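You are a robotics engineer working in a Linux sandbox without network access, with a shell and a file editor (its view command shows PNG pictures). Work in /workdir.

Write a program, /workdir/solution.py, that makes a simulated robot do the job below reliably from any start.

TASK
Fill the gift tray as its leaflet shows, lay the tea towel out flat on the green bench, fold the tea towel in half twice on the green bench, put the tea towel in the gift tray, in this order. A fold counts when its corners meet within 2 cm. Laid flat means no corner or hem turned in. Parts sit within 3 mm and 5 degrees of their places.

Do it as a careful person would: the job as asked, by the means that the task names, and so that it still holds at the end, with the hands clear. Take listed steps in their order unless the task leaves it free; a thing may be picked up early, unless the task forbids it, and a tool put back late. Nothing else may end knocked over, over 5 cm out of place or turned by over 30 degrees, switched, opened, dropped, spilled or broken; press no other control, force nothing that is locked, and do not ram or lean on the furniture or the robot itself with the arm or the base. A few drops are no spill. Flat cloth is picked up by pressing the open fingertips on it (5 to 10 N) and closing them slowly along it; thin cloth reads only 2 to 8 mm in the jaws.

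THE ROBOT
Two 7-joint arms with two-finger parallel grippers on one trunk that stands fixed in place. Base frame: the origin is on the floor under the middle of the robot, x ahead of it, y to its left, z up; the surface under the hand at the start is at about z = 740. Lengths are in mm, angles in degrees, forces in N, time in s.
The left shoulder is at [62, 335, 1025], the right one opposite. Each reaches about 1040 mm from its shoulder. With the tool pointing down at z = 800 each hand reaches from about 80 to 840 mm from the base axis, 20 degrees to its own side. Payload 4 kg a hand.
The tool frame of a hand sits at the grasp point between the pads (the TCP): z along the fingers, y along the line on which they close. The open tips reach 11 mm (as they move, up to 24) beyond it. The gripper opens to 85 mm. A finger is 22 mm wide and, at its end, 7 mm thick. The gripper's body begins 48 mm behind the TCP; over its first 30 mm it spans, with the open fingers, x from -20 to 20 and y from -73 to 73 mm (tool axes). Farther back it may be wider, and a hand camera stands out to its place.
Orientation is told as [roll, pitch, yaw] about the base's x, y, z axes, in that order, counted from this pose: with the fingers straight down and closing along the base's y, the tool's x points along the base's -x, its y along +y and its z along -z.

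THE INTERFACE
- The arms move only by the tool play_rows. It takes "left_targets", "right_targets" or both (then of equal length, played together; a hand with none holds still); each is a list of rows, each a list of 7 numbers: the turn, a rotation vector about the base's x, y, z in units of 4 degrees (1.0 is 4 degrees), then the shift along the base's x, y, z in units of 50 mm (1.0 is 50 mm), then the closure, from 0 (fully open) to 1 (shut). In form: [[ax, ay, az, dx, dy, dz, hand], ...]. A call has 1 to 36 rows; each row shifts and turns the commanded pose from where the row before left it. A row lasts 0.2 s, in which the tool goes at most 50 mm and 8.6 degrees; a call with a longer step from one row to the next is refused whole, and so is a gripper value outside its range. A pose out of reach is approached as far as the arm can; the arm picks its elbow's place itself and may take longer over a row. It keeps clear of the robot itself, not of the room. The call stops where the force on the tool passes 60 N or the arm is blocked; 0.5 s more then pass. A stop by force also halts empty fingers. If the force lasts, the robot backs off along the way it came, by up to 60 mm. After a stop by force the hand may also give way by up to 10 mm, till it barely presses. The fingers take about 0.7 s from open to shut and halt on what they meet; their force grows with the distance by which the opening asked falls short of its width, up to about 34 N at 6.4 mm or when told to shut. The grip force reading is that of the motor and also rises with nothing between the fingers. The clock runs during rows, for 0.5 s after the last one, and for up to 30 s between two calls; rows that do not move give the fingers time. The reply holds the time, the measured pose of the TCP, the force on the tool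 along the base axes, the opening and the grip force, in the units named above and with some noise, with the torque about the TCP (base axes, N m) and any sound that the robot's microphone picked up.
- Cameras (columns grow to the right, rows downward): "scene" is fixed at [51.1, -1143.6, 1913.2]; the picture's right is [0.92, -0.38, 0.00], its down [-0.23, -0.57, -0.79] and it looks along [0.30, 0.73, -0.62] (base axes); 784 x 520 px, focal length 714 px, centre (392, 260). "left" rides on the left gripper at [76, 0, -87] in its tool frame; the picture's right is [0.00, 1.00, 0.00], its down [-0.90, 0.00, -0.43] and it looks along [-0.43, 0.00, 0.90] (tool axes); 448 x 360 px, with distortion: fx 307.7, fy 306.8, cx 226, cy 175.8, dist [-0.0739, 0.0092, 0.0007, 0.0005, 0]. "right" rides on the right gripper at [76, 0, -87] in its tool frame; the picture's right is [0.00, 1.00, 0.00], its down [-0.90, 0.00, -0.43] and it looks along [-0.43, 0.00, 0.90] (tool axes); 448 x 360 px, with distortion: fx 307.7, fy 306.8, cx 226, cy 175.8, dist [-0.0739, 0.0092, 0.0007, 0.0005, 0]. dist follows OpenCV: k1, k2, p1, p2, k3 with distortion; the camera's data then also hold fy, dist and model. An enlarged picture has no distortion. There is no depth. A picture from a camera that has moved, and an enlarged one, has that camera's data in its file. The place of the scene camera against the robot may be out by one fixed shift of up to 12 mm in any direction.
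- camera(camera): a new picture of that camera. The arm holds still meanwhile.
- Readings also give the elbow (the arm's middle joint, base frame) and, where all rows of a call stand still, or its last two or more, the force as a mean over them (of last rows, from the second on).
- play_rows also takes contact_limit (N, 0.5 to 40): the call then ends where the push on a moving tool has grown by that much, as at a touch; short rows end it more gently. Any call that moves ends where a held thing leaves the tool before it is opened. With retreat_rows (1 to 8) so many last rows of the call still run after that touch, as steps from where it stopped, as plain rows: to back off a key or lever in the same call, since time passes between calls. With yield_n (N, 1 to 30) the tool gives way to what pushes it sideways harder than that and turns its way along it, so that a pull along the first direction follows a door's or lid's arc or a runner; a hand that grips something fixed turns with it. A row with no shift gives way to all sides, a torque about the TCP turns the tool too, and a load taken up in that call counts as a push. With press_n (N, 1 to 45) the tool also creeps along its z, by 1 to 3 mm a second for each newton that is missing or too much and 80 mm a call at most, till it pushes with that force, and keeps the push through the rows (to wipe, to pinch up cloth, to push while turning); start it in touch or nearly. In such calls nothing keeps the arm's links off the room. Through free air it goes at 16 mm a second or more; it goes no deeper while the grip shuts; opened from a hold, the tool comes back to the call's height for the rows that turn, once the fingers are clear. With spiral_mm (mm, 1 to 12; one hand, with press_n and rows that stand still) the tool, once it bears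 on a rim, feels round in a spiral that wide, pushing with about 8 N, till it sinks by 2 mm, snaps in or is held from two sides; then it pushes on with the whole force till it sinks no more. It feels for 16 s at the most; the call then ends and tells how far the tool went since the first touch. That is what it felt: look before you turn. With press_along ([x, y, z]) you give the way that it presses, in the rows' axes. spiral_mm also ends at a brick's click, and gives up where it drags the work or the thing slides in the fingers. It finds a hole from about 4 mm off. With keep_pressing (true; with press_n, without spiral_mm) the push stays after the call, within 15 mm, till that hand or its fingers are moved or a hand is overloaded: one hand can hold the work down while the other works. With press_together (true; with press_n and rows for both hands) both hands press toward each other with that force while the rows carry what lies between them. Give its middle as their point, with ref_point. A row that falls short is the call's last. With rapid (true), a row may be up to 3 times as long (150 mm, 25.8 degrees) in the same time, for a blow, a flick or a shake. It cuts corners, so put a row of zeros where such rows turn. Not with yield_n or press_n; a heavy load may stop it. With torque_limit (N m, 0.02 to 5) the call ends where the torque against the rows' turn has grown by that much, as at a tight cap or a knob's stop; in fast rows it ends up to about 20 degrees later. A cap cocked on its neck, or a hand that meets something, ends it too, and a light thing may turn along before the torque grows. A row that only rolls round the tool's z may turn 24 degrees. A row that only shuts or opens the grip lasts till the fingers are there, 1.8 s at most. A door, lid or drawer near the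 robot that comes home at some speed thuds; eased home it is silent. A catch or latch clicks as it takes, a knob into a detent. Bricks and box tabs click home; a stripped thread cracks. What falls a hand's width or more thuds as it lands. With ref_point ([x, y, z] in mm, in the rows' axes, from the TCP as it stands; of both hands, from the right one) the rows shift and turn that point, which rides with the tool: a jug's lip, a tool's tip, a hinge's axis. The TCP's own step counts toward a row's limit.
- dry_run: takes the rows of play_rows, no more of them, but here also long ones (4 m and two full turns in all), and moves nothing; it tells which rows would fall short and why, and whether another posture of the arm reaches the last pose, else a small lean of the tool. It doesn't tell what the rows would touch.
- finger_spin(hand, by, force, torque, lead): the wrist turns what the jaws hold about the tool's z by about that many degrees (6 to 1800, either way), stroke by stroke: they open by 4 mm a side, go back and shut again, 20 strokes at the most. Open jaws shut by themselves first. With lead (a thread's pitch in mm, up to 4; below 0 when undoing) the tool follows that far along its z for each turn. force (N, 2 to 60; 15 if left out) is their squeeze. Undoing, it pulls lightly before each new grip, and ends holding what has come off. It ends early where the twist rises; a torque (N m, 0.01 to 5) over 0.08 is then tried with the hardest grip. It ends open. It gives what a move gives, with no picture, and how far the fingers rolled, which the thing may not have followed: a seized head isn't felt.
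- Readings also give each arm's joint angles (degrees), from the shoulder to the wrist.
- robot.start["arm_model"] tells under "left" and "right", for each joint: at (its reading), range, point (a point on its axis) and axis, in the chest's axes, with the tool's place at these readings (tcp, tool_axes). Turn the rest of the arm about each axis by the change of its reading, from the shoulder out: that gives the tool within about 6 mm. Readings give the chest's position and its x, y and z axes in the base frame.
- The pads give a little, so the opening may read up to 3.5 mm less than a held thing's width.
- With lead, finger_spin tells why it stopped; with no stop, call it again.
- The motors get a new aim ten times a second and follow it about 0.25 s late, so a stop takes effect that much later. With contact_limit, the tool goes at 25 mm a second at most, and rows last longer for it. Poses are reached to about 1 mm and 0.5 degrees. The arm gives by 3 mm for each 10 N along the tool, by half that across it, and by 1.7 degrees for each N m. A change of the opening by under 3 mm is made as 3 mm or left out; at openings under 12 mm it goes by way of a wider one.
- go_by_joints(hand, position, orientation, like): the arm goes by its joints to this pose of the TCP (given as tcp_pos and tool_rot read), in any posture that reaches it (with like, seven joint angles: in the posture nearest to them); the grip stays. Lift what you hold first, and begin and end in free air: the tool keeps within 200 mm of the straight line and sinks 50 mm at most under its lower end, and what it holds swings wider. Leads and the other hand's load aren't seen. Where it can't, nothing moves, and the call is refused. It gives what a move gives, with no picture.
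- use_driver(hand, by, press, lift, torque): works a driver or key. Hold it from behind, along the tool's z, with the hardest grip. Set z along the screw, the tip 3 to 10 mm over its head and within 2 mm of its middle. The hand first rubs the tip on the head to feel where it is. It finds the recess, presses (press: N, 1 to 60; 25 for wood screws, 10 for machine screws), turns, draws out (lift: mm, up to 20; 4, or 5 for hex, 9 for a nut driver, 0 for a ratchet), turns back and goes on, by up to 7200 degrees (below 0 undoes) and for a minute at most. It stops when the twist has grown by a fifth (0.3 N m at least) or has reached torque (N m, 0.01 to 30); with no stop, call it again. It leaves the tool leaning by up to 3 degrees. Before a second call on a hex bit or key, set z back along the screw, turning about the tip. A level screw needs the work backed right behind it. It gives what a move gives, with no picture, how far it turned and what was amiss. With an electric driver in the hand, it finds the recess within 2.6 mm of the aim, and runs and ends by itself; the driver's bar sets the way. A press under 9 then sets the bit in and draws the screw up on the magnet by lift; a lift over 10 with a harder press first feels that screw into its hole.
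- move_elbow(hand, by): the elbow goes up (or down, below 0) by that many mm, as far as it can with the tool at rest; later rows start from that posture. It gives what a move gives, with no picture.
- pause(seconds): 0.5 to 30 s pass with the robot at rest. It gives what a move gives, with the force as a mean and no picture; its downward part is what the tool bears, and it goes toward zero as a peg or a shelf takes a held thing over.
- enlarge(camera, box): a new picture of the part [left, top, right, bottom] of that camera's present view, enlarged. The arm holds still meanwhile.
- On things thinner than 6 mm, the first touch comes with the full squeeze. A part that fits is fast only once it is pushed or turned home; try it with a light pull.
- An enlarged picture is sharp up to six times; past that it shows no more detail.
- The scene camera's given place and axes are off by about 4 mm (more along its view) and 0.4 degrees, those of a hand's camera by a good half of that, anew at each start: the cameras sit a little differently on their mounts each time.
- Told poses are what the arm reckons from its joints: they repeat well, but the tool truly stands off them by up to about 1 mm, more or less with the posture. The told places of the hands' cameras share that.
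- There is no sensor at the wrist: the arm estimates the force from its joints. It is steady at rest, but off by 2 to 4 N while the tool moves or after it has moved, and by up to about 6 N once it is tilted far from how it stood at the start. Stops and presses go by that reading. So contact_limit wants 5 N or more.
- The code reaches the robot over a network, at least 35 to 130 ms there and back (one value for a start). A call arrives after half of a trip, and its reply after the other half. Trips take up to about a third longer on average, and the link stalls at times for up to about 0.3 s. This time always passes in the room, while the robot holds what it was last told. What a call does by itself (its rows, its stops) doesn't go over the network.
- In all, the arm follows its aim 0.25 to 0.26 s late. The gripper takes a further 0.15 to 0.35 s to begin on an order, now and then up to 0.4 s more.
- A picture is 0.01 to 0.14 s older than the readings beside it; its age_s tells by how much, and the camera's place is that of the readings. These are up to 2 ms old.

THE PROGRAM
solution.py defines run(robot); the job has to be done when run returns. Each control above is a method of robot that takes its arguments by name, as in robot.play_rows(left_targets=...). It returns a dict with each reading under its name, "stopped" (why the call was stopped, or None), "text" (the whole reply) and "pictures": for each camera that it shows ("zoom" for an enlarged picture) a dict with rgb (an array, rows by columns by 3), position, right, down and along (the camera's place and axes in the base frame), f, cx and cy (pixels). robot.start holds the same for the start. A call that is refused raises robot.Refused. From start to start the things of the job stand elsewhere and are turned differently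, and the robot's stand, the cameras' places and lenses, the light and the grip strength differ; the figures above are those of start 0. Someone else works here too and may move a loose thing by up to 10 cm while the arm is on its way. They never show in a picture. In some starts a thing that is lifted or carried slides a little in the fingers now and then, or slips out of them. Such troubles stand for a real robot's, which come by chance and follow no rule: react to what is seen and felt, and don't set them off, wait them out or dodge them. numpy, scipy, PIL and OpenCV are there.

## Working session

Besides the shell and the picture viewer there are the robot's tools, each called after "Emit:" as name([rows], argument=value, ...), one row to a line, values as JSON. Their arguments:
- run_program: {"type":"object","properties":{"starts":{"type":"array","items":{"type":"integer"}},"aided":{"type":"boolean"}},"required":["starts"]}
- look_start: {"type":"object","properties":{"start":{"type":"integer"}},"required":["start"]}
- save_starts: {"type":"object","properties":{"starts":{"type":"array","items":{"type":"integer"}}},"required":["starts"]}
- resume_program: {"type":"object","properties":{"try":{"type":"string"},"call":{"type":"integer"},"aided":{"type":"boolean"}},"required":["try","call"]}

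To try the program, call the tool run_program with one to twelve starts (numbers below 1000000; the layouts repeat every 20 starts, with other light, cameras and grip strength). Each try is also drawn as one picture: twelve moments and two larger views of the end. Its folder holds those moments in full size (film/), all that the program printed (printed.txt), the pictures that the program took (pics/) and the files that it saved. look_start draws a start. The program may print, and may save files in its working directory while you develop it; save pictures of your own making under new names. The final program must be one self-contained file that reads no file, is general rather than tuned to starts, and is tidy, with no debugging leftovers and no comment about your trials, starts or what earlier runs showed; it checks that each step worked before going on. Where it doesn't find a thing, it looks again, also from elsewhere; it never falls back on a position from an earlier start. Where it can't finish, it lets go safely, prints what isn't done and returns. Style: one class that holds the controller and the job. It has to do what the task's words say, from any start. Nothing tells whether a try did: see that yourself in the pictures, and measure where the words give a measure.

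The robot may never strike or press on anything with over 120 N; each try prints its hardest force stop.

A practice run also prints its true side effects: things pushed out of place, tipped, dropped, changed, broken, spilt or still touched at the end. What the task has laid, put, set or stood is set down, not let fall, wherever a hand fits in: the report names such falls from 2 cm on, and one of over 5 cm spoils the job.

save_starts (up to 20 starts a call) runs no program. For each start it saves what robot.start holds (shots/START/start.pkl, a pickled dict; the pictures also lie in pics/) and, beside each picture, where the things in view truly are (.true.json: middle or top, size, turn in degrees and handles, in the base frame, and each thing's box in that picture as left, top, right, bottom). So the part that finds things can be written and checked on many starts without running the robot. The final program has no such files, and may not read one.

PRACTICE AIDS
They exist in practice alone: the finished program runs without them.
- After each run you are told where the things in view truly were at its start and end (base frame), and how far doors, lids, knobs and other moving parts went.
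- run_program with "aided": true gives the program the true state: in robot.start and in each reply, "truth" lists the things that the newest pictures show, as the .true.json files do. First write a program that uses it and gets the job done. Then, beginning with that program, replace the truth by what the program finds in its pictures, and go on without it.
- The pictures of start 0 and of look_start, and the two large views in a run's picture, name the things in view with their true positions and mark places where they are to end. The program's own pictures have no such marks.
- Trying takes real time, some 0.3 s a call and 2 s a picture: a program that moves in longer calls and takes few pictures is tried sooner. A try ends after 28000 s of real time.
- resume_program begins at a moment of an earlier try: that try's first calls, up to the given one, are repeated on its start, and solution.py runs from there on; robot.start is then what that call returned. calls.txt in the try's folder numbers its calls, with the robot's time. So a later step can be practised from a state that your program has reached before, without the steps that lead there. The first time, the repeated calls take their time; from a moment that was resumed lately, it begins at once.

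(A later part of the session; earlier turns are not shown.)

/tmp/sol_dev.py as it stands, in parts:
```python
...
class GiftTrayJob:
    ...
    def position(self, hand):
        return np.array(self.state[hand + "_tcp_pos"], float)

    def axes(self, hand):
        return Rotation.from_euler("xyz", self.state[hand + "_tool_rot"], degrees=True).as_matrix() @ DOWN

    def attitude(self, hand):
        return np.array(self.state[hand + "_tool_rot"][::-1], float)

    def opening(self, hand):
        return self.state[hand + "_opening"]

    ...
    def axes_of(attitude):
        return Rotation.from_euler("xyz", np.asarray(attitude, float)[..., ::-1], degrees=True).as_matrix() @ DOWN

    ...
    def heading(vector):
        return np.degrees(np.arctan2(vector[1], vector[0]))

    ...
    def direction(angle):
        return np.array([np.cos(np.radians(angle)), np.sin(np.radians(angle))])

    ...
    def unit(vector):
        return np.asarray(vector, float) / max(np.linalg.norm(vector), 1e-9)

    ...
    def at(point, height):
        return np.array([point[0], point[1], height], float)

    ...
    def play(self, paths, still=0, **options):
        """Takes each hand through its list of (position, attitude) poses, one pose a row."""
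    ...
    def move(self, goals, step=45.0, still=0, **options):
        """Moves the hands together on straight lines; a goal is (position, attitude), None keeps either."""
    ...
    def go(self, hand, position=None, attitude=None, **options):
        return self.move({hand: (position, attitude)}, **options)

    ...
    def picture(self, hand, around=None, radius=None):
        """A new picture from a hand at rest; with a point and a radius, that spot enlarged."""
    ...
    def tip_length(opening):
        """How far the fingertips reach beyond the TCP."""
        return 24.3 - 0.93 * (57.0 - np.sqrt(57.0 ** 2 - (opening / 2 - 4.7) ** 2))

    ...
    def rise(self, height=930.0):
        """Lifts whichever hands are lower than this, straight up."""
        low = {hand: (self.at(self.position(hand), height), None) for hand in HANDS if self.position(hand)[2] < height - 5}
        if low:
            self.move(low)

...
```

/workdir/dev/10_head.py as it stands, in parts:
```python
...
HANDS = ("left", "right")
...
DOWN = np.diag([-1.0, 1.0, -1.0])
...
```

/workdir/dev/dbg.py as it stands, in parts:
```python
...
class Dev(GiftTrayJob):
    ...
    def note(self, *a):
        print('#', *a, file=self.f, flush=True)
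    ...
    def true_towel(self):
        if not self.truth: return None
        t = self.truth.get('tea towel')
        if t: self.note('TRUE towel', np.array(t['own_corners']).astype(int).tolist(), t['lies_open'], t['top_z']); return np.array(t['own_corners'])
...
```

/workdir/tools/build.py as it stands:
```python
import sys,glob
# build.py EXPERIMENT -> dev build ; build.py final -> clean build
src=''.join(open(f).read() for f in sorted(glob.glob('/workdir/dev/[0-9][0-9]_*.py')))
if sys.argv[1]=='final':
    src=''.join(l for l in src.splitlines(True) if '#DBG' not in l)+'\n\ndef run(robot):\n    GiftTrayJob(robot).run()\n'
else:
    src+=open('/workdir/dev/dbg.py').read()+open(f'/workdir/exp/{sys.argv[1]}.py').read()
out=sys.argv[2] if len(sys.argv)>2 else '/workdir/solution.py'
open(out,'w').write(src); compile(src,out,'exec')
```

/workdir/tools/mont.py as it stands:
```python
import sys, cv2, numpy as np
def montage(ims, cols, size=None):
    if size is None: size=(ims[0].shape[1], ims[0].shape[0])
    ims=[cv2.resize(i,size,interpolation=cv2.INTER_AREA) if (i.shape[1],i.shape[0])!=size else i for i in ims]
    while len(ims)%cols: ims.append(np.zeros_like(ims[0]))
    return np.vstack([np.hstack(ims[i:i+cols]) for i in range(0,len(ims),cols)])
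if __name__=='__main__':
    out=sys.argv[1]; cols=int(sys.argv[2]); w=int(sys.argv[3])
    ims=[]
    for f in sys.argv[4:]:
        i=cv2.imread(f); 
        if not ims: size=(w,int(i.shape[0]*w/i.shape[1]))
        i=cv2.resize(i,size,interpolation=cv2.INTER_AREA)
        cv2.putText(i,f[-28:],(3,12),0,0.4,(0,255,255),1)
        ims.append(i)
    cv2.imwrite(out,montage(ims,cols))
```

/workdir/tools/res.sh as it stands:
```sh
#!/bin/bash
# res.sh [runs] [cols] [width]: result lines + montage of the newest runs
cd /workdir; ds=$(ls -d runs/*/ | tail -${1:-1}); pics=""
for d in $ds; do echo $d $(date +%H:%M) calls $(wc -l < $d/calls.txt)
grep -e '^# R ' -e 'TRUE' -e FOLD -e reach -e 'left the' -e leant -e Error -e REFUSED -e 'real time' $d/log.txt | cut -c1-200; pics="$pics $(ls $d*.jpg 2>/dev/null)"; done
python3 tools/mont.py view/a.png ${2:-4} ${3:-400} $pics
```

View /workdir/view/a.png

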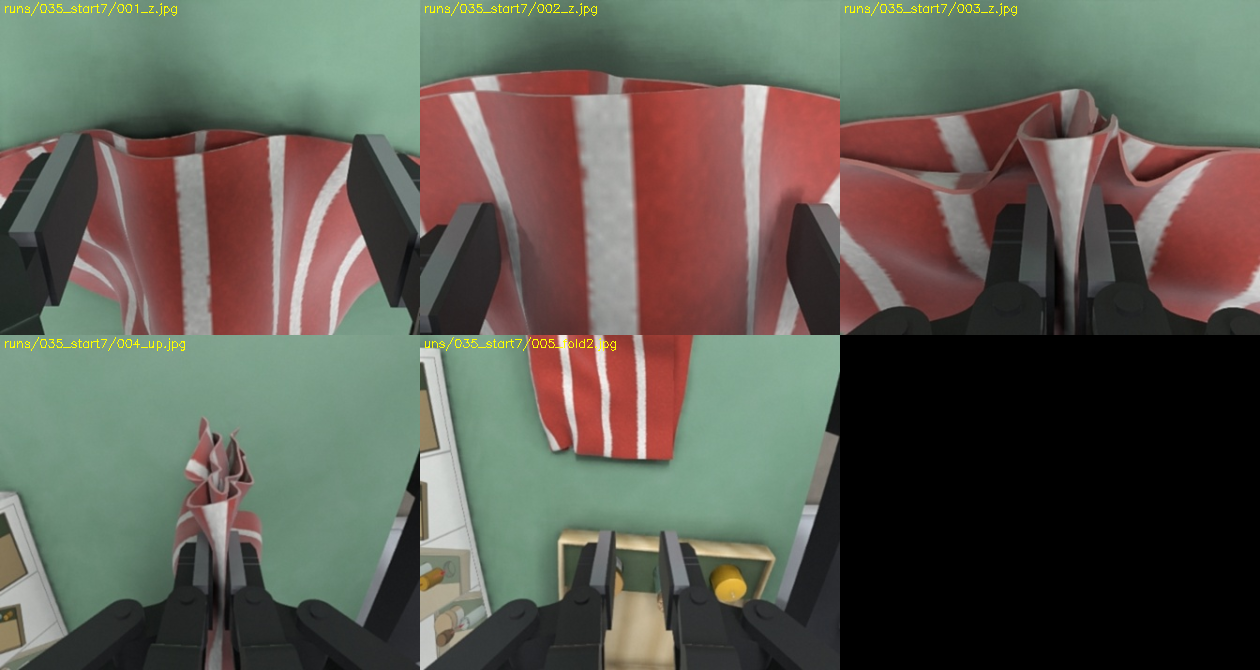

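```bash
cd /workdir && grep -e TRUE -e moved -e pinch -e 'press_n' runs/029_start7/log.txt | head -12 | cut -c1-260; grep TRUE runs/022_start7/log.txt;  grep TRUE runs/018_start7/log.txt | head -5; grep TRUE runs/028_start7/log.txt
```

```text
[6 t380] {'press_n': 8} L p[566.2 -107.0 752.1] a[179 0 0] F[1.1 0.7 10.0] o85.6 g1.6 j3=11 j7=-34 ey=64 R p[319.7 -99.5 752.3] a[179 1 0] F[-0.2 -2.0 7.9] o85.6 g0.8 j3=-13 j7=-68 ey=-197 
[7 t385] {'press_n': 8} L p[567.1 -106.1 765.5] a[178 0 0] F[1.5 1.7 7.9] o2.9 g15.5 j3=11 j7=-34 ey=67 R p[319.3 -98.7 765.8] a[179 0 0] F[-1.2 0.8 8.4] o2.9 g22.2 j3=-14 j7=-67 ey=-208 
# pinch [2.9, 2.9]
# TRUE towel [[298, 80, 741], [588, 64, 747], [586, -282, 741], [295, -276, 741]] 0.82 777.0
# moved [-36. -42.  37.  39.]
# TRUE towel [[291, -232, 758], [576, -228, 760], [585, -250, 760], [299, -231, 763]] 0.11 972.0
# TRUE towel [[283, -164, 741], [577, -170, 741], [585, -174, 749], [292, -169, 741]] 0.52 754.0
[21 t411] {'press_n': 10} L p[438.1 20.4 752.5] a[-91 0 0] F[-0.7 1.2 12.9] o85.6 g0.5 j3=19 j7=-109 ey=93 R p[436.1 -147.6 753.1] a[89 0 0] F[-3.6 -2.7 11.7] o85.6 g0.8 j3=-5 j7=-123 ey=-231 
[22 t422] {'press_n': 10} L p[439.3 19.3 766.2] a[-91 0 0] F[1.3 2.5 10.9] o4.8 g24.9 j3=20 j7=-110 ey=94 R p[437.6 -146.9 766.7] a[89 0 0] F[0.1 0.9 10.0] o6.8 g5.6 j3=-5 j7=-122 ey=-234 
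# pinch [4.8, 6.8]
# saved 002_pinched
# saved 003_pinched
# TRUE towel [[435, 92, 741], [438, 74, 749], [430, -295, 743], [441, -289, 748]] 0.44 775.0
# TRUE towel [[425, -62, 741], [440, -88, 769], [432, -127, 771], [417, -110, 755]] 0.08 980.0
# TRUE towel [[427, -38, 741], [444, -36, 741], [440, -52, 750], [422, -61, 759]] 0.22 793.0
# TRUE towel [[427, -38, 741], [444, -36, 741], [440, -53, 750], [422, -62, 759]] 0.24 784.0
# TRUE towel [[328, 120, 741], [560, 105, 747], [550, -324, 741], [322, -318, 741]] 0.82 769.0
# TRUE towel [[505, 113, 760], [505, 98, 759], [509, -327, 776], [491, -315, 754]] 0.16 900.0
# TRUE towel [[439, 117, 741], [441, 101, 748], [423, -328, 741], [435, -318, 748]] 0.48 770.0
# TRUE towel [[439, 117, 741], [442, 100, 748], [424, -327, 743], [436, -317, 748]] 0.51 754.0
# TRUE towel [[433, 106, 741], [437, 85, 749], [427, -307, 744], [436, -306, 747]] 0.47 761.0
# TRUE towel [[331, 114, 741], [554, 106, 747], [552, -320, 741], [343, -323, 741]] 0.77 766.0
# TRUE towel [[291, 107, 750], [309, 109, 762], [312, -317, 766], [310, -309, 766]] 0.14 889.0
# TRUE towel [[375, 103, 749], [391, 100, 748], [394, -323, 741], [389, -328, 741]] 0.47 768.0
# TRUE towel [[374, 103, 749], [391, 100, 748], [391, -322, 741], [386, -326, 741]] 0.49 768.0
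# TRUE towel [[398, 76, 744], [415, 70, 741], [396, -299, 741], [391, -301, 741]] 0.42 784.0
# TRUE towel [[398, -250, 766], [439, -275, 755], [422, -280, 750], [416, -280, 764]] 0.07 981.0
# TRUE towel [[379, -160, 741], [449, -178, 741], [416, -199, 742], [406, -192, 741]] 0.26 782.0
# TRUE towel [[379, -161, 742], [449, -178, 741], [416, -200, 741], [406, -192, 741]] 0.27 774.0
```

```bash
cd /workdir && cat >> dev/dbg.py <<'E'
def _tips(self, goals, w=0.0, **k):
    """goals: hand -> (tip position or None, attitude or None)"""
    out = {}
    for h, (p, a) in goals.items():
        a = self.attitude(h) if a is None else np.asarray(a, float); n = self.tip_length(w)
        p = self.position(h) + n * self.axes(h)[:, 2] if p is None else np.asarray(p, float)
        out[h] = (p - n * self.axes_of(a)[:, 2], a)
    return self.move(out, **k)
Dev.tips = _tips
def _tip(self, h): return self.position(h) + 24 * self.axes(h)[:, 2]
Dev.tip = _tip
def _tpinch(self, goals, w=85.0, force=8, n=9):
    """goals: hand -> (xy, attitude)"""
    for h in goals: self.closure[h] = 1 - w / 85
    self.tips({h: (self.at(g[0], 815.0), g[1]) for h, g in goals.items()}, w)
    self.tips({h: (self.at(g[0], 768.0), g[1]) for h, g in goals.items()}, w, still=1)
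    self.tips({h: (self.at(g[0], 745.0 + 11 * abs(np.sin(np.radians(g[1][1])))), g[1]) for h, g in goals.items()}, w, step=12)
    self.play({h: [] for h in goals}, still=3, press_n=force)
    self.close(list(goals), np.r_[np.linspace(w, 8, n), 0, 0, 0, 0], force)
    self.note('R pinch', [self.opening(h) for h in goals], [self.tip(h) for h in goals])
Dev.tpinch = _tpinch
def _to_tray(self, spine, g, w=46, inner=32):
    L = ['left']; t = self.truth['gift tray']; a = self.direction(t['yaw']); mid = np.array(t['centre'][:2]) - 38 * a
    f = np.array([-a[1], a[0]]); f *= np.sign(f[0])
    self.hpinch({'left': (spine, g, self.heading(g) + (90 if g[1] > 0 else -90), w, inner, 0)}, force=8)
    self.zoom('left', box=(84, 90, 364, 315)); self.note('R spine', self.opening('left'), self.tc().astype(int).tolist())
    p = self.position('left')
    self.go('left', self.at(p[:2] + 60 * g, 880), step=25); self.go('left', self.at(p[:2] + 130 * g, 1070), step=25, still=2)
    self.snap('hang', ('left',))
    yaw = self.heading(f) + 90
    self.tips({'left': (self.at(mid - 115 * f, 1045), self.leaned(yaw, -f, 15))}, step=20, still=3)
    self.tips({'left': (self.at(mid - 115 * f, 945), None)}, step=15, still=1)
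    self.snap('over', ('left',))
    self.tips({'left': (self.at(mid + 70 * f, 760), self.leaned(yaw, -f, 25))}, step=14)
    self.by(L, self.at(12 * f, 0), step=6, still=1)
    self.snap('down', ('left',))
    self.let_go(L, f); self.rise(900)
    self.go('left', self.at(mid + (0, 10), 980), (yaw, 0, 0), still=2)
    c = self.snap('tray', ('left',)); self.note('R TRAY', self.n, self.spread(c))
Dev.to_tray = _to_tray
E
cat > exp/f5.py <<'E'
def experiment(j):
    j.resume()
    c=j.corners(); A,B,C,D=c[:,:2]
    e=j.unit(A+B-C-D); f=np.array([e[1],-e[0]]); m=(B+C)/2; y=j.heading(f)
    j.move({'left':((380,120,960),(y,-18,0)),'right':((540,-130,900),(y+180,-18,0))})
    j.tpinch({'left':(m+22*f,(y,-18,0)),'right':(m+118*f,(y+180,-18,0))},85,8)
    j.zoom('left',box=(84,90,364,315)); j.zoom('right',box=(84,90,364,315)); c2=j.tc(); j.note('R moved',(c2-c)[:,:2]@e,[j.opening(h) for h in HANDS])
    j.by(HANDS,j.at(-60*e,230),step=25)
    j.lean_to2(HANDS,e,20,j.at(-70*e,0),step=25,still=2)
    j.snap('up',('left',)); j.note('R',[j.opening(h) for h in HANDS])
    j.by(HANDS,(0,0,-35),step=12)
    j.lay(HANDS,e,150,772,1.05,12)
    j.let_go(HANDS,e); j.rise(900)
    j.move({'left':((400,0,980),(90,0,0)),'right':((470,-400,1050),(-90,0,0))},still=2)
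    c=j.snap('fold2',('left',)); j.note('FOLD2',j.n,j.spread(c))
    k=c[:,:2].mean(0)
    j.to_tray(k+70*f+208*e,-e)
def _lean_to2(self, hands, u, lean, by=(0,0,0), **k):
    goals={}
    for h in hands:
        r=Rotation.from_rotvec(np.radians(lean)*np.array([-u[1],u[0],0]))
        a=Rotation.from_matrix(r.as_matrix()@self.axes(h)@DOWN).as_euler('xyz',degrees=True)[::-1]
        goals[h]=(self.tip(h)+by,a)
    return self.tips(goals,**k)
Dev.lean_to2=_lean_to2
E
python3 tools/build.py f5; sed -n 311p runs/028_start7/calls.txt | cut -c1-100
```

```text
311 402.3 s camera
```

Emit:
resume_program(try="028_start7", call=311, aided=true)

```text
start 7: the program ran to its end; ended at 482 s after 37 calls; force stops 0; side effects: none; picture: runs/036_start7/film.png
truly, at the start (base frame, mm): gift tray middle [419.0, 304.0, 755.0], turned -96.0 degrees; candle tin middle [538.0, 96.0, 761.0], turned -69.0 degrees; match jar middle [608.0, 135.0, 769.0], turned -74.0 degrees; beeswax votive middle [452.0, 69.0, 765.0], turned 117.0 degrees; tin lid middle [286.0, 15.0, 746.0], turned -87.0 degrees; jar cork middle [370.0, 39.0, 751.0], turned 32.0 degrees; tea towel middle [380.0, -123.0, 761.0], its own corners [[476.0, -21.0, 751.0], [485.0, -76.0, 746.0], [312.0, -248.0, 741.0], [407.0, -42.0, 762.0]], 21% lying open; green bench top [588.0, -244.0, 740.0], turned -90.0 degrees; gift tray top [422.0, 342.0, 744.0], turned -96.0 degrees; gift tray leaflet middle [761.0, 136.0, 873.0], turned -94.0 degrees
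truly, at the end (base frame, mm): gift tray middle [419.0, 304.0, 755.0], turned -96.0 degrees; candle tin middle [491.0, 201.0, 769.0], turned -69.0 degrees; match jar middle [406.0, 209.0, 777.0], turned -74.0 degrees; beeswax votive middle [325.0, 217.0, 773.0], turned 117.0 degrees; tin lid middle [491.0, 201.0, 787.0], turned -87.0 degrees; jar cork middle [406.0, 209.0, 808.0], turned 32.0 degrees; tea towel middle [420.0, 346.0, 751.0], its own corners [[347.0, 429.0, 745.0], [331.0, 410.0, 745.0], [320.0, 410.0, 747.0], [321.0, 415.0, 746.0]], 25% lying open; green bench top [588.0, -244.0, 740.0], turned -90.0 degrees; gift tray top [423.0, 342.0, 744.0], turned -96.0 degrees; yellow t-shirt middle [472.0, -568.0, 775.0], its own corners (two of the hem, then the upper outer ends) [[392.0, -564.0, 743.0], [468.0, -546.0, 742.0], [490.0, -667.0, 741.0], [412.0, -496.0, 743.0]], the middle of its top edge [565.0, -621.0, 742.0], 17% lying open; gift tray leaflet middle [761.0, 136.0, 873.0], turned -94.0 degrees
```

```bash
cd /workdir && tools/res.sh 1 5 320
```

```text
runs/036_start7/ 20:55 calls 348
# R pinch [6.0, 3.1] [array([ 418.6, -112.3,  744.8]), array([ 507.4, -109.4,  743.4])]
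# R moved [-42.9 -41.9  35.   32.9] [6.0, 3.1]
# TRUE towel [[375, -236, 791], [413, -234, 781], [386, -239, 790], [385, -245, 792]] 0.07 1004.0
# R [4.3, 3.1]
# TRUE towel [[372, -202, 741], [418, -218, 742], [386, -219, 741], [383, -222, 742]] 0.26 770.0
# FOLD2 18 [48.7  4.4 22.8 32.  22.  35.2]
# R spine 7.2 [[378, -191, 741], [422, -208, 743], [392, -207, 741], [390, -207, 742]]
# TRUE towel [[383, -133, 842], [410, -140, 841], [408, -151, 838], [409, -154, 848]] 0.06 1062.0
# TRUE towel [[320, 431, 745], [317, 409, 745], [313, 411, 745], [306, 411, 749]] 0.06 961.0
# TRUE towel [[347, 429, 745], [331, 410, 745], [320, 410, 747], [321, 415, 746]] 0.24 782.0
# TRUE towel [[347, 429, 745], [331, 410, 745], [320, 410, 747], [321, 415, 746]] 0.25 779.0
# R TRAY 37 [24.8  5.2 29.5 11.2 33.1 11.2]
# real time 420
```

View /workdir/view/a.png

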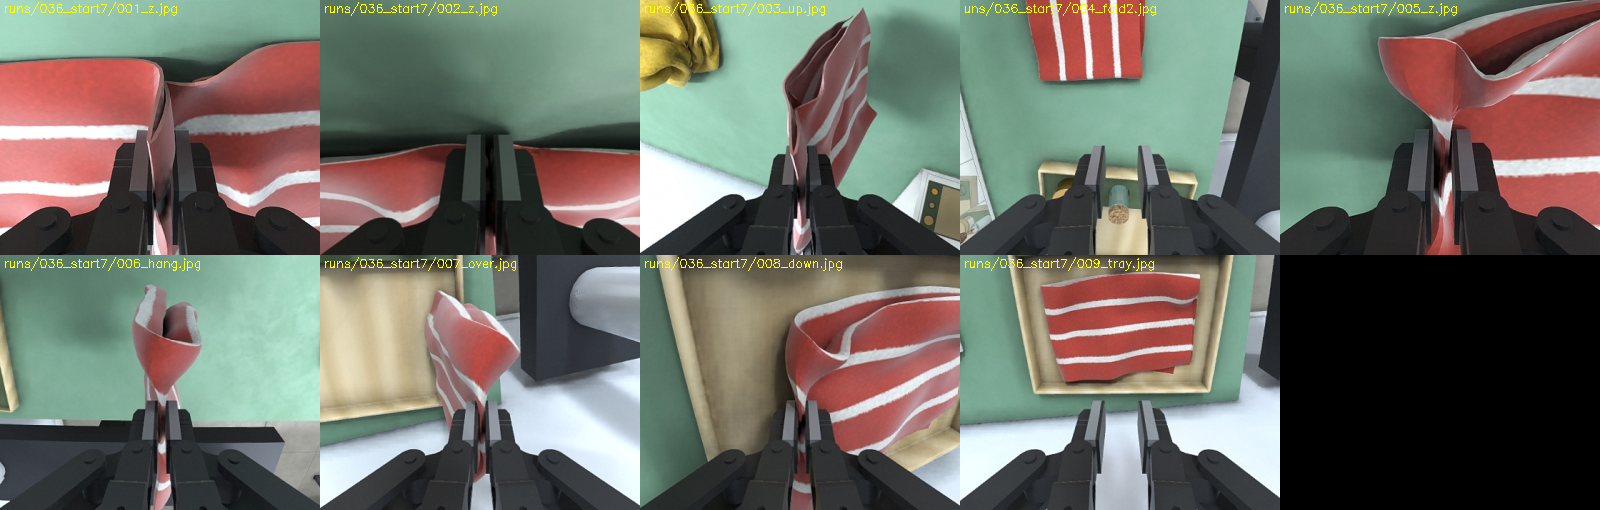

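```bash
cd /workdir && cat >> dev/dbg.py <<'E'
def _lean_att(self, att, u, lean):
    r = Rotation.from_rotvec(np.radians(lean) * np.array([-u[1], u[0], 0]))
    return Rotation.from_matrix(r.as_matrix() @ self.axes_of(att) @ DOWN).as_euler('xyz', degrees=True)[::-1]
Dev.lean_att = _lean_att
def _lean_to2(self, hands, u, lean, by=(0, 0, 0), **k):
    return self.tips({h: (self.tip(h) + by, self.lean_att(self.attitude(h), u, lean)) for h in hands}, **k)
Dev.lean_to2 = _lean_to2
def _carry2(self, ends, u, prof, lean=30, low=748.0, n=16):
    path = {}
    for h, q in ends.items():
        p = self.tip(h); a = self.attitude(h); path[h] = []
        for s in np.arange(1, n + 1) / n:
            att = self.lean_att(a, u, lean * np.clip((s - 0.25) / 0.55, 0, 1))
            t = self.at(p[:2] + (q - p[:2]) * s, low + np.interp(s, *prof))
            path[h].append((t - 24 * self.axes_of(att)[:, 2], att))
    self.play(path, still=2)
Dev.carry2 = _carry2
def _fold2(self, side=1):
    j = self
    c = j.corners(); A, B, C, D = c[:, :2]
    e = j.unit(A + B - C - D); f = np.array([e[1], -e[0]]); y = j.heading(f); m = c[:, :2].mean(0) - (140 * f if side < 0 else 0)
    j.move({'left': ((m[0], 120, 960), (y, -24, 0)), 'right': ((m[0] + 130, m[1] - 20, 900), (y + 180, -12, 0))})
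    j.tpinch({'left': (m + 22 * f, (y, -24, 0)), 'right': (m + 118 * f, (y + 180, -12, 0))}, 85, 8)
    j.zoom('left', box=(84, 90, 364, 315)); j.zoom('right', box=(84, 90, 364, 315)); c2 = j.tc(); j.note('R moved', (c2 - c)[:, :2] @ e, [j.opening(h) for h in HANDS])
    back = 400 - m[0]
    j.by(HANDS, j.at(-60 * e + 0.5 * back * f, 230), step=25)
    j.lean_to2(HANDS, e, 20, j.at(-70 * e + 0.5 * back * f, 0), step=25, still=2)
    j.snap('up', ('left',)); j.note('R', [j.opening(h) for h in HANDS])
    j.by(HANDS, (0, 0, -35), step=12)
    j.lay(HANDS, e, 150, 772, 1.05, 12)
    j.let_go(HANDS, e); j.rise(900)
    j.move({'left': ((400, -60, 980), (90, 0, 0)), 'right': ((470, -400, 1050), (-90, 0, 0))}, still=2)
    c = j.snap('fold2', ('left',)); j.note('FOLD2', j.n, j.spread(c))
    return c, e, f
Dev.fold2 = _fold2
E
cat > exp/f6.py <<'E'
def experiment(j):
    j.resume()
    c=j.corners(); A,B,C,D=c[:,:2]
    f=j.unit(B+C-A-D); e=j.unit(A+B-C-D); y=j.heading(e)
    j.hpinch({'left':(A-24*e,f,y+180,40,30,0.5),'right':(D+24*e,f,y,40,30,0.5)})
    j.zoom('left',box=(84,90,364,315)); j.zoom('right',box=(84,90,364,315)); c2=j.tc(); j.note('R moved',(c2-c).tolist(),[j.opening(h) for h in HANDS]); A,B,C,D=c2[:,:2]
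    j.carry2({'left':B-24*e-30*f,'right':C+24*e-30*f},f,([0,0.13,0.43,0.57,0.87,1],[0,33,88,88,34,0]))
    j.zoom('left',box=(84,90,364,315)); j.zoom('right',box=(84,90,364,315)); c3=j.tc(); j.note('R moved',(c3-c2).tolist())
    j.let_go(HANDS,f); j.rise(900)
    j.move({'left':((450,120,950),(270,0,0)),'right':((450,-280,950),(90,0,0))},still=2)
    c=j.snap('fold1',HANDS); A,B,C,D=c[:,:2]; j.note('FOLD1',j.n,A-B,D-C)
    if max(abs(A-B).max(),abs(D-C).max())<12:
        c,e,f=j.fold2(-1)
E
python3 tools/build.py f6
```

```text
(no output)
```

Emit:
resume_program(try="015_start7", call=294, aided=true)

```text
start 7: the program ran to its end; ended at 434 s after 34 calls; force stops 0; side effects: none; picture: runs/037_start7/film.png
truly, at the start (base frame, mm): gift tray middle [419.0, 304.0, 755.0], turned -96.0 degrees; candle tin middle [538.0, 96.0, 761.0], turned -69.0 degrees; match jar middle [608.0, 135.0, 769.0], turned -74.0 degrees; beeswax votive middle [452.0, 69.0, 765.0], turned 117.0 degrees; tin lid middle [286.0, 15.0, 746.0], turned -87.0 degrees; jar cork middle [370.0, 39.0, 751.0], turned 32.0 degrees; tea towel middle [380.0, -123.0, 761.0], its own corners [[476.0, -21.0, 751.0], [485.0, -76.0, 746.0], [312.0, -248.0, 741.0], [407.0, -42.0, 762.0]], 21% lying open; green bench top [588.0, -244.0, 740.0], turned -90.0 degrees; gift tray top [422.0, 342.0, 744.0], turned -96.0 degrees; gift tray leaflet middle [761.0, 136.0, 873.0], turned -94.0 degrees
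truly, at the end (base frame, mm): gift tray middle [419.0, 304.0, 755.0], turned -96.0 degrees; candle tin middle [491.0, 201.0, 769.0], turned -69.0 degrees; match jar middle [406.0, 209.0, 777.0], turned -74.0 degrees; beeswax votive middle [325.0, 217.0, 773.0], turned 117.0 degrees; tin lid middle [491.0, 201.0, 787.0], turned -87.0 degrees; jar cork middle [406.0, 209.0, 808.0], turned 32.0 degrees; tea towel middle [461.0, -112.0, 746.0], its own corners [[537.0, -204.0, 741.0], [503.0, -225.0, 741.0], [514.0, -228.0, 741.0], [521.0, -215.0, 762.0]], 27% lying open; green bench top [588.0, -244.0, 740.0], turned -90.0 degrees; gift tray top [423.0, 342.0, 744.0], turned -96.0 degrees; yellow t-shirt middle [472.0, -568.0, 775.0], its own corners (two of the hem, then the upper outer ends) [[392.0, -564.0, 743.0], [468.0, -546.0, 742.0], [490.0, -667.0, 741.0], [412.0, -496.0, 743.0]], the middle of its top edge [565.0, -621.0, 742.0], 17% lying open; gift tray leaflet middle [761.0, 136.0, 873.0], turned -94.0 degrees
```

```bash
cd /workdir && tools/res.sh 1 4 380
```

```text
runs/037_start7/ 21:03 calls 328
# R moved [[18.0, 1.0, 0.0], [-7.0, -3.0, 0.0], [-13.0, -3.0, 0.0], [19.0, 2.0, 2.0]] [2.4, 2.4]
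# R moved [[227.0, -11.0, 6.0], [1.0, -2.0, 2.0], [9.0, 2.0, 0.0], [229.0, -6.0, 4.0]]
[12 t391]  L p[592.3 78.9 794.0] a[-90 1 -30] F[2.3 0.3 1.9] o20.4 g0.2 j3=22 j7=-110 ey=180 R p[604.4 -298.7 813.7] a[90 -1 30] F[-4.0 -2.2 2.0] o20.4 g0.1 j3=2 j7=-91 ey=-317 left hand out of reach,
[13 t393]  L p[591.5 80.0 828.7] a[-90 1 -30] F[2.4 0.2 -0.2] o20.4 g0.0 j3=-11 j7=-114 ey=196 R p[604.8 -298.5 870.5] a[90 -1 30] F[-1.9 -2.2 0.6] o20.4 g0.1 j3=2 j7=-92 ey=-318 left hand out of reac
# TRUE towel [[573, 104, 761], [580, 101, 748], [585, -320, 741], [579, -318, 755]] 0.51 761.0
# FOLD1 16 [-7.  3.] [-6.  2.]
# R pinch [4.3, 7.9] [array([ 467. , -110.1,  746.4]), array([ 556.4, -106.9,  744. ])]
# R moved [-33.9 -33.9  33.   35. ] [4.3, 7.9]
# TRUE towel [[532, -204, 789], [514, -231, 781], [520, -242, 776], [532, -259, 795]] 0.07 1001.0
# R [4.0, 4.8]
# TRUE towel [[537, -204, 741], [503, -225, 741], [514, -228, 741], [521, -215, 762]] 0.27 765.0
# FOLD2 34 [40.  25.7 28.6 11.4 33.2 29.4]
# real time 236
```

View /workdir/view/a.png

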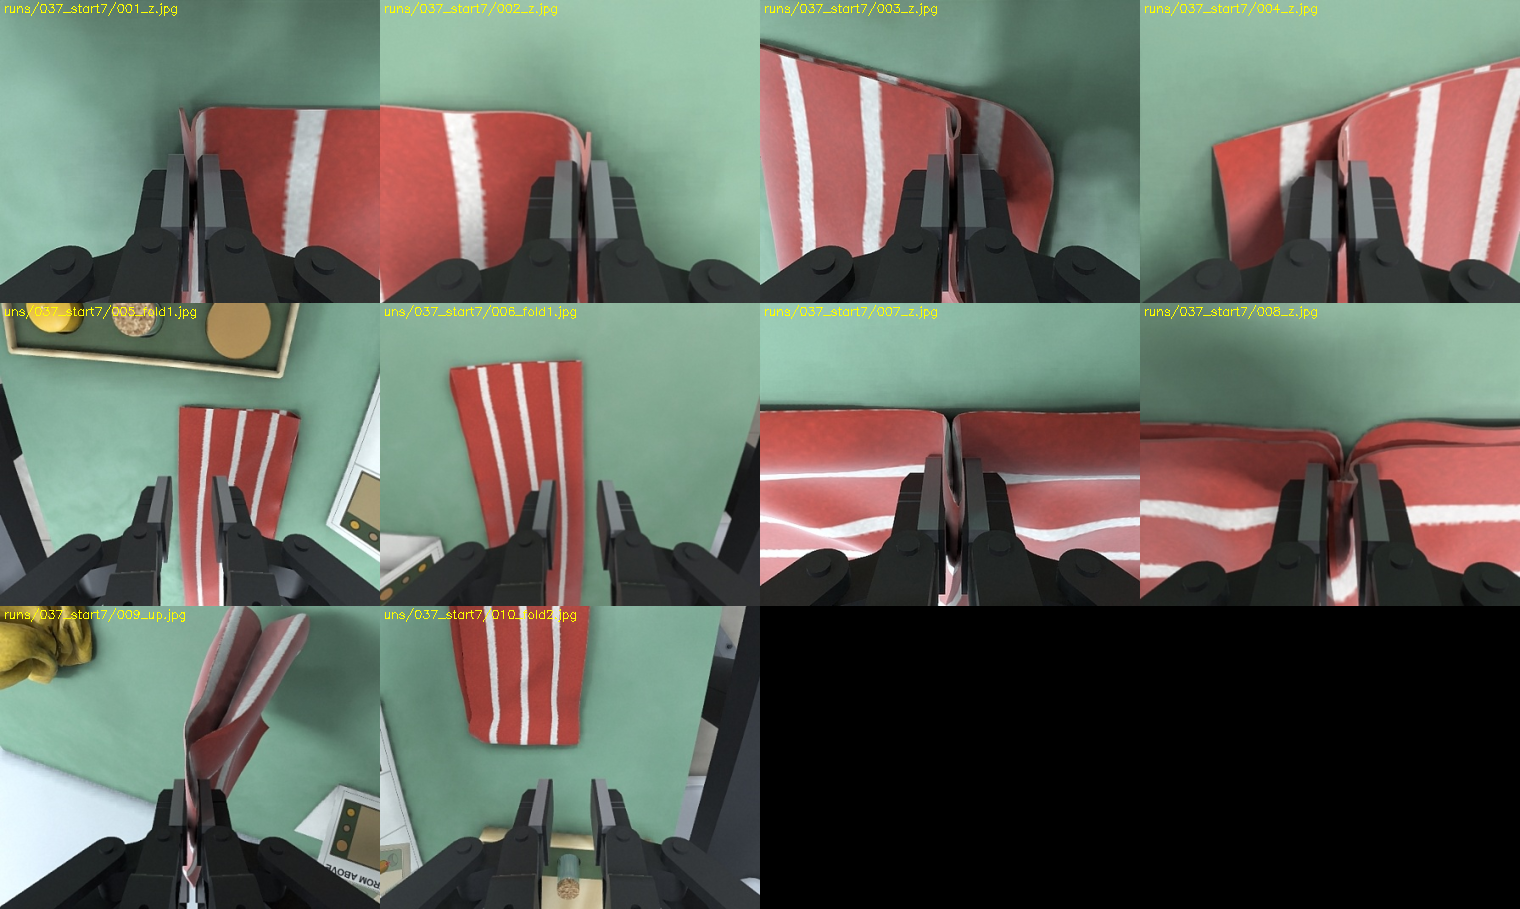

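```bash
cd /workdir && cat > exp/f7.py <<'E'
def experiment(j):
    j.resume(); R=['right']; Z=(84,90,364,315)
    c=j.corners(); A,B,C,D=c[:,:2]
    f=j.unit(B+C-A-D); e=np.array([-f[1],f[0]]); y=j.heading(e)
    j.hpinch({'left':((A+D)/2+190*e,f,y+180,46,34,0.5),'right':(D+24*e,f,y,40,30,0.5)})
    j.zoom('left',box=Z); j.zoom('right',box=Z); c2=j.tc(); j.note('R moved',(c2-c).tolist(),[j.opening(h) for h in HANDS]); A,B,C,D=c2[:,:2]; K=(B+C)/2
    j.carry2({'left':K+190*e-32*f,'right':K+24*e-30*f},f,([0,0.13,0.43,0.57,0.87,1],[0,33,88,88,34,0]),lean=22,low=750)
    j.snap('over',R)
    j.let_go(HANDS,f); j.rise(860)
    j.move({'left':((450,250,1000),(270,0,0)),'right':((480,0,980),(90,0,0))},still=2)
    c=j.snap('stepa',R); A,B,C,D=c[:,:2]; K=(B+C+D)/3; j.note('R STEPA',j.n)
    if np.linalg.norm(A-K)>40:
        u=j.unit(K-A); d=np.linalg.norm(K-A)
        j.hpinch({'right':(A,u,j.heading(u)+90,44,36,0.5)})
        j.zoom('right',box=Z); c2=j.tc(); j.note('R moved',(c2-c).tolist(),j.opening('right'))
        h=(d/2-34)*0.78
        j.carry2({'right':K-34*u},u,([0,0.13,0.43,0.57,0.87,1],[0,0.38*h,h,h,0.38*h,0]),lean=25,low=752)
        j.zoom('right',box=Z); j.true_towel()
        j.let_go(R,u); j.rise(860)
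        j.go('right',(500,0,980),(90,0,0),still=2)
        c=j.snap('stepb',R)
    j.note('FOLD2',j.n,j.spread(c))
E
python3 tools/build.py f7
```

```text
(no output)
```

Emit:
resume_program(try="029_start7", call=311, aided=true)

```text
start 7: the program ran to its end; ended at 437 s after 19 calls; force stops 0; side effects: gift towel is still touched; picture: runs/038_start7/film.png
truly, at the start (base frame, mm): gift tray middle [419.0, 304.0, 755.0], turned -96.0 degrees; candle tin middle [538.0, 96.0, 761.0], turned -69.0 degrees; match jar middle [608.0, 135.0, 769.0], turned -74.0 degrees; beeswax votive middle [452.0, 69.0, 765.0], turned 117.0 degrees; tin lid middle [286.0, 15.0, 746.0], turned -87.0 degrees; jar cork middle [370.0, 39.0, 751.0], turned 32.0 degrees; tea towel middle [380.0, -123.0, 761.0], its own corners [[476.0, -21.0, 751.0], [485.0, -76.0, 746.0], [312.0, -248.0, 741.0], [407.0, -42.0, 762.0]], 21% lying open; green bench top [588.0, -244.0, 740.0], turned -90.0 degrees; gift tray top [422.0, 342.0, 744.0], turned -96.0 degrees; gift tray leaflet middle [761.0, 136.0, 873.0], turned -94.0 degrees
truly, at the end (base frame, mm): gift tray middle [419.0, 304.0, 755.0], turned -96.0 degrees; candle tin middle [491.0, 201.0, 769.0], turned -69.0 degrees; match jar middle [406.0, 209.0, 777.0], turned -74.0 degrees; beeswax votive middle [325.0, 217.0, 773.0], turned 117.0 degrees; tin lid middle [491.0, 201.0, 787.0], turned -87.0 degrees; jar cork middle [406.0, 209.0, 808.0], turned 32.0 degrees; tea towel middle [511.0, -55.0, 745.0], its own corners [[406.0, -69.0, 742.0], [552.0, -178.0, 741.0], [558.0, -184.0, 747.0], [551.0, -152.0, 768.0]], 28% lying open; green bench top [588.0, -244.0, 740.0], turned -90.0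 degrees; gift tray top [423.0, 342.0, 744.0], turned -96.0 degrees; gift tray leaflet middle [761.0, 136.0, 873.0], turned -94.0 degrees
CRASH ", line 1080, in experiment
    j.hpinch({'right':(A,u,j.heading(u)+90,44,36,0.5)})
    ~~~~~~~~^^^^^^^^^^^^^^^^^^^^^^^^^^^^^^^^^^^^^^^^^^^
  File "solution.py", line 892, in _hpinch
    assert all(self.opening(h) > 1 for h in goals)
           ~~~^^^^^^^^^^^^^^^^^^^^^^^^^^^^^^^^^^^^
AssertionError
```

```bash
cd /workdir && tools/res.sh 1 4 380
```

```text
runs/038_start7/ 21:08 calls 330
# R moved [[-7.0, 16.0, 0.0], [-13.0, -14.0, 0.0], [-16.0, -16.0, -1.0], [19.0, 6.0, 9.0]] [2.9, 2.4]
# TRUE towel [[367, -95, 741], [566, -185, 741], [572, -189, 748], [539, -183, 755]] 0.31 782.0
[12 t425]  L p[593.2 2.9 849.1] a[-91 0 -22] F[2.7 0.2 0.4] o19.9 g0.0 j3=45 j7=-118 ey=144 R p[593.9 -164.7 860.5] a[89 0 22] F[-2.3 -1.6 0.4] o20.4 g0.0 j3=-9 j7=-108 ey=-264 left hand out of reach,
# TRUE towel [[419, -80, 741], [566, -180, 741], [572, -185, 747], [564, -153, 768]] 0.29 773.0
# R STEPA 14
AssertionError
# real time 116
```

View /workdir/view/a.png

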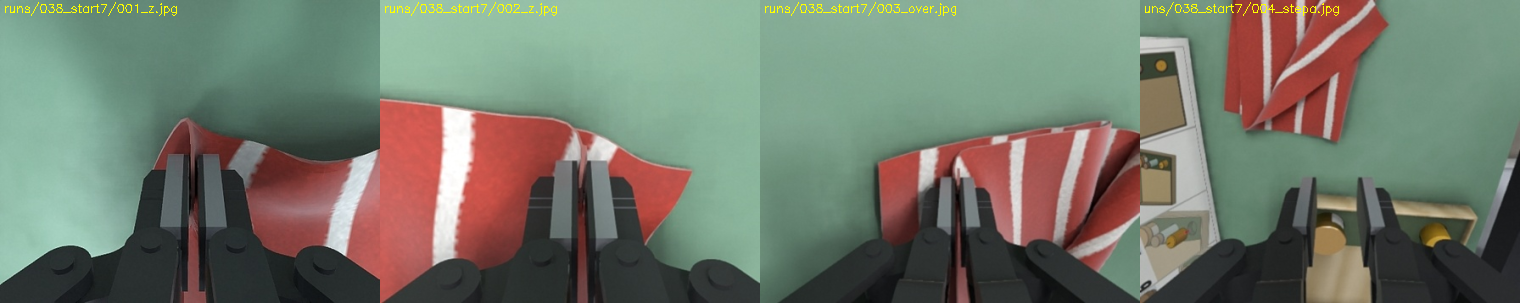

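```bash
cd /workdir && cat >> dev/dbg.py <<'E'
def _iron(self, h, p, yaw, force=10, rows=4):
    self.closure[h] = 1.0
    self.tips({h: (self.at(p, 800.0), (yaw, 0, 0))}, still=1)
    self.tips({h: (self.at(p, 748.0), (yaw, 0, 0))}, step=15)
    self.play({h: []}, still=rows, press_n=force)
    self.by([h], (0, 0, 50))
Dev.iron = _iron
E
cat > exp/f8.py <<'E'
def experiment(j):
    j.resume(); R=['right']; Z=(84,90,364,315)
    c=j.corners(); A,B,C,D=c[:,:2]
    e=j.unit(A+B-C-D); f=np.array([e[1],-e[0]]); y=j.heading(f)
    j.iron('left',B-14*e-14*f,270); c2=j.corners('left'); j.note('R iron',c[0],c2[0])
    j.go('left',(430,300,1000),None)
    A,B,C,D=c2[:,:2]
    j.hpinch({'right':((C+D)/2-60*f,e,y+180,46,36,0.5)},force=8)
    j.zoom('right',box=Z); c3=j.tc(); j.note('R moved',(c3-c2).tolist(),j.opening('right')); A,B,C,D=c3[:,:2]
    h=140
    j.carry2({'right':(A+B)/2-58*f-34*e},e,([0,0.1,0.43,0.57,0.88,1],[0,0.3*h,h,h,0.3*h,0]),lean=25,low=751,n=22)
    j.zoom('right',box=Z); j.true_towel()
    j.let_go(R,e); j.rise(860)
    j.go('right',(480,-60,1000),(-90,0,0),still=2)
    c=j.snap('fold2',R); j.note('FOLD2',j.n,j.spread(c))
E
python3 tools/build.py f8; grep -h 'out of reach' runs/038_start7/log.txt runs/037_start7/log.txt | sed 's/.*left hand out/out/' | cut -c1-300
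```

```text
out of reach, approached as far as the arm can: row 1 (row 1: joint 4, 6 at its end (1 is at the shoulder); short by 11.0 mm and 0.0 degrees)
out of reach, approached as far as the arm can: row 9 (row 9: joint 6 at its end (1 is at the shoulder); short by 22.0 mm and 0.0 degrees)
out of reach, approached as far as the arm can: row 2 (row 2: joint 6 at its end (1 is at the shoulder); short by 36.0 mm and 0.0 degrees)
```

Emit:
resume_program(try="037_start7", call=310, aided=true)

```text
start 7: the program ran to its end; ended at 429 s after 19 calls; force stops 0; side effects: none; picture: runs/039_start7/film.png
truly, at the start (base frame, mm): gift tray middle [419.0, 304.0, 755.0], turned -96.0 degrees; candle tin middle [538.0, 96.0, 761.0], turned -69.0 degrees; match jar middle [608.0, 135.0, 769.0], turned -74.0 degrees; beeswax votive middle [452.0, 69.0, 765.0], turned 117.0 degrees; tin lid middle [286.0, 15.0, 746.0], turned -87.0 degrees; jar cork middle [370.0, 39.0, 751.0], turned 32.0 degrees; tea towel middle [380.0, -123.0, 761.0], its own corners [[476.0, -21.0, 751.0], [485.0, -76.0, 746.0], [312.0, -248.0, 741.0], [407.0, -42.0, 762.0]], 21% lying open; green bench top [588.0, -244.0, 740.0], turned -90.0 degrees; gift tray top [422.0, 342.0, 744.0], turned -96.0 degrees; gift tray leaflet middle [761.0, 136.0, 873.0], turned -94.0 degrees
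truly, at the end (base frame, mm): gift tray middle [419.0, 304.0, 755.0], turned -96.0 degrees; candle tin middle [491.0, 201.0, 769.0], turned -69.0 degrees; match jar middle [406.0, 209.0, 777.0], turned -74.0 degrees; beeswax votive middle [325.0, 217.0, 773.0], turned 117.0 degrees; tin lid middle [491.0, 201.0, 787.0], turned -87.0 degrees; jar cork middle [406.0, 209.0, 808.0], turned 32.0 degrees; tea towel middle [512.0, 1.0, 744.0], its own corners [[576.0, 110.0, 746.0], [579.0, 105.0, 745.0], [582.0, 98.0, 750.0], [579.0, 106.0, 747.0]], 27% lying open; green bench top [588.0, -244.0, 740.0], turned -90.0 degrees; gift tray top [423.0, 342.0, 744.0], turned -96.0 degrees; gift tray leaflet middle [761.0, 136.0, 873.0], turned -94.0 degrees
```

```bash
cd /workdir && tools/res.sh 1 3 420
```

```text
runs/039_start7/ 21:13 calls 329
# R iron [573. 104. 761.] [581. 105. 749.]
# R moved [[-3.0, -4.0, 1.0], [-2.0, -4.0, 0.0], [-5.0, 2.0, 3.0], [-6.0, -4.0, -6.0]] 7.6
# TRUE towel [[576, 109, 748], [578, 104, 747], [580, 51, 757], [571, 49, 767]] 0.27 779.0
[16 t421]  R p[519.1 104.4 789.0] a[-179 0 25] F[-0.3 -2.4 0.4] o19.6 g0.0 j3=-2 j7=-49 ey=-13 right hand out of reach, approached as far as the arm can: row 8 (row 8: the arm would meet the other arm
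# TRUE towel [[576, 110, 746], [579, 105, 745], [582, 98, 750], [579, 106, 747]] 0.27 763.0
# FOLD2 19 [ 5.9  9.1  5.1  9.1 14.   2.2]
# real time 99
```

View /workdir/view/a.png

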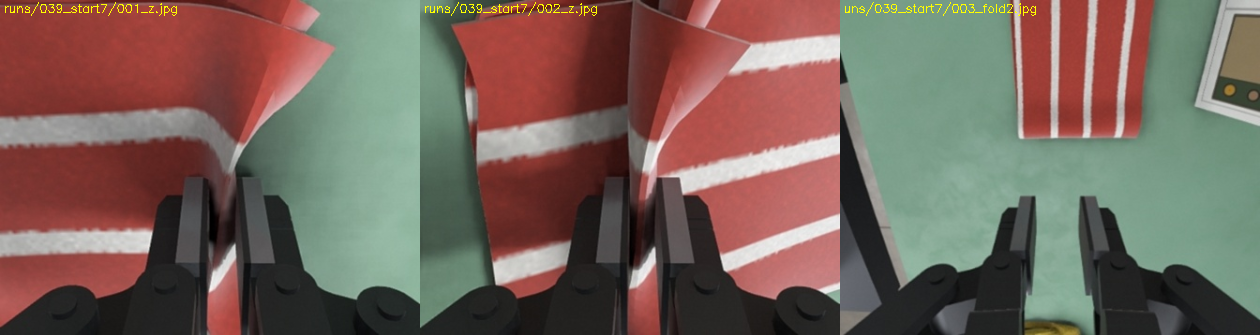

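```bash
cd /workdir && cat > exp/f9.py <<'E'
def experiment(j):
    j.resume(); v=j.variant(); L=['left']; Z=(84,90,364,315)
    c=j.corners(); k=c[:,:2].mean(0)
    j.go('right',(470,-400,1050),(-90,0,0))
    e=j.direction(91.5); f=np.array([e[1],-e[0]])
    j.picture('left'); t = j.truth.get('gift tray') or dict(yaw=-96,centre=[419,304]); a = j.direction(t['yaw']); mid = np.array(t['centre'][:2]) - 38 * a
    g = np.array([-a[1], a[0]]); g *= np.sign(g[0])
    j.go('left',(480,-60,950),(0 if v%2==0 else 180,0,0))
    j.hpinch({'left':(k-70*f-212*e,e,j.heading(f)+(0 if v%2==0 else 180),46,34,0.5)},force=8)
    j.zoom('left', box=Z); j.note('R spine', v, j.opening('left'), j.tc().astype(int).tolist())
    p = j.position('left')
    j.go('left', j.at(p[:2] + 60 * e, 880), step=25); j.go('left', j.at(p[:2] + 130 * e, 1070), step=25, still=2)
    j.snap('hang', L)
    yaw = j.heading(g) + 90
    j.tips({'left': (j.at(mid - 165 * g, 1045), j.lean_att((yaw,0,0), g, 15))}, step=20, still=3)
    j.tips({'left': (j.at(mid - 165 * g, 942), None)}, step=15, still=2)
    j.tips({'left': (j.at(mid - 105 * g, 935), None)}, step=12)
    j.snap('over', L)
    j.tips({'left': (j.at(mid + 65 * g, 765), j.lean_att((yaw,0,0), g, 25))}, step=14)
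    j.tips({'left': (j.at(mid + 80 * g, 757),None)}, step=6, still=1)
    j.snap('down', L)
    j.let_go(L, g); j.rise(900)
    j.go('left', j.at(mid + (0, 10), 980), (yaw, 0, 0), still=2)
    c = j.snap('tray', L); j.note('R TRAY', j.n, j.spread(c))
E
python3 tools/build.py f9; rm -rf tmp_v/*
```

```text
(no output)
```

Emit:
resume_program(try="039_start7", call=329, aided=true)

```text
start 7: the program ran to its end; ended at 468 s after 23 calls; force stops 0; side effects: none; picture: runs/040_start7/film.png
truly, at the start (base frame, mm): gift tray middle [419.0, 304.0, 755.0], turned -96.0 degrees; candle tin middle [538.0, 96.0, 761.0], turned -69.0 degrees; match jar middle [608.0, 135.0, 769.0], turned -74.0 degrees; beeswax votive middle [452.0, 69.0, 765.0], turned 117.0 degrees; tin lid middle [286.0, 15.0, 746.0], turned -87.0 degrees; jar cork middle [370.0, 39.0, 751.0], turned 32.0 degrees; tea towel middle [380.0, -123.0, 761.0], its own corners [[476.0, -21.0, 751.0], [485.0, -76.0, 746.0], [312.0, -248.0, 741.0], [407.0, -42.0, 762.0]], 21% lying open; green bench top [588.0, -244.0, 740.0], turned -90.0 degrees; gift tray top [422.0, 342.0, 744.0], turned -96.0 degrees; gift tray leaflet middle [761.0, 136.0, 873.0], turned -94.0 degrees
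truly, at the end (base frame, mm): gift tray middle [419.0, 304.0, 755.0], turned -96.0 degrees; candle tin middle [491.0, 201.0, 769.0], turned -69.0 degrees; match jar middle [406.0, 209.0, 777.0], turned -74.0 degrees; beeswax votive middle [325.0, 217.0, 773.0], turned 117.0 degrees; tin lid middle [491.0, 201.0, 787.0], turned -87.0 degrees; jar cork middle [406.0, 209.0, 808.0], turned 32.0 degrees; tea towel middle [334.0, 354.0, 766.0], its own corners [[326.0, 328.0, 745.0], [261.0, 434.0, 760.0], [256.0, 418.0, 793.0], [256.0, 279.0, 746.0]], 25% lying open; green bench top [588.0, -244.0, 740.0], turned -90.0 degrees; gift tray top [423.0, 342.0, 744.0], turned -96.0 degrees; yellow t-shirt middle [472.0, -568.0, 775.0], its own corners (two of the hem, then the upper outer ends) [[392.0, -564.0, 743.0], [468.0, -546.0, 742.0], [490.0, -667.0, 741.0], [412.0, -496.0, 743.0]], the middle of its top edge [565.0, -621.0, 742.0], 17% lying open
```

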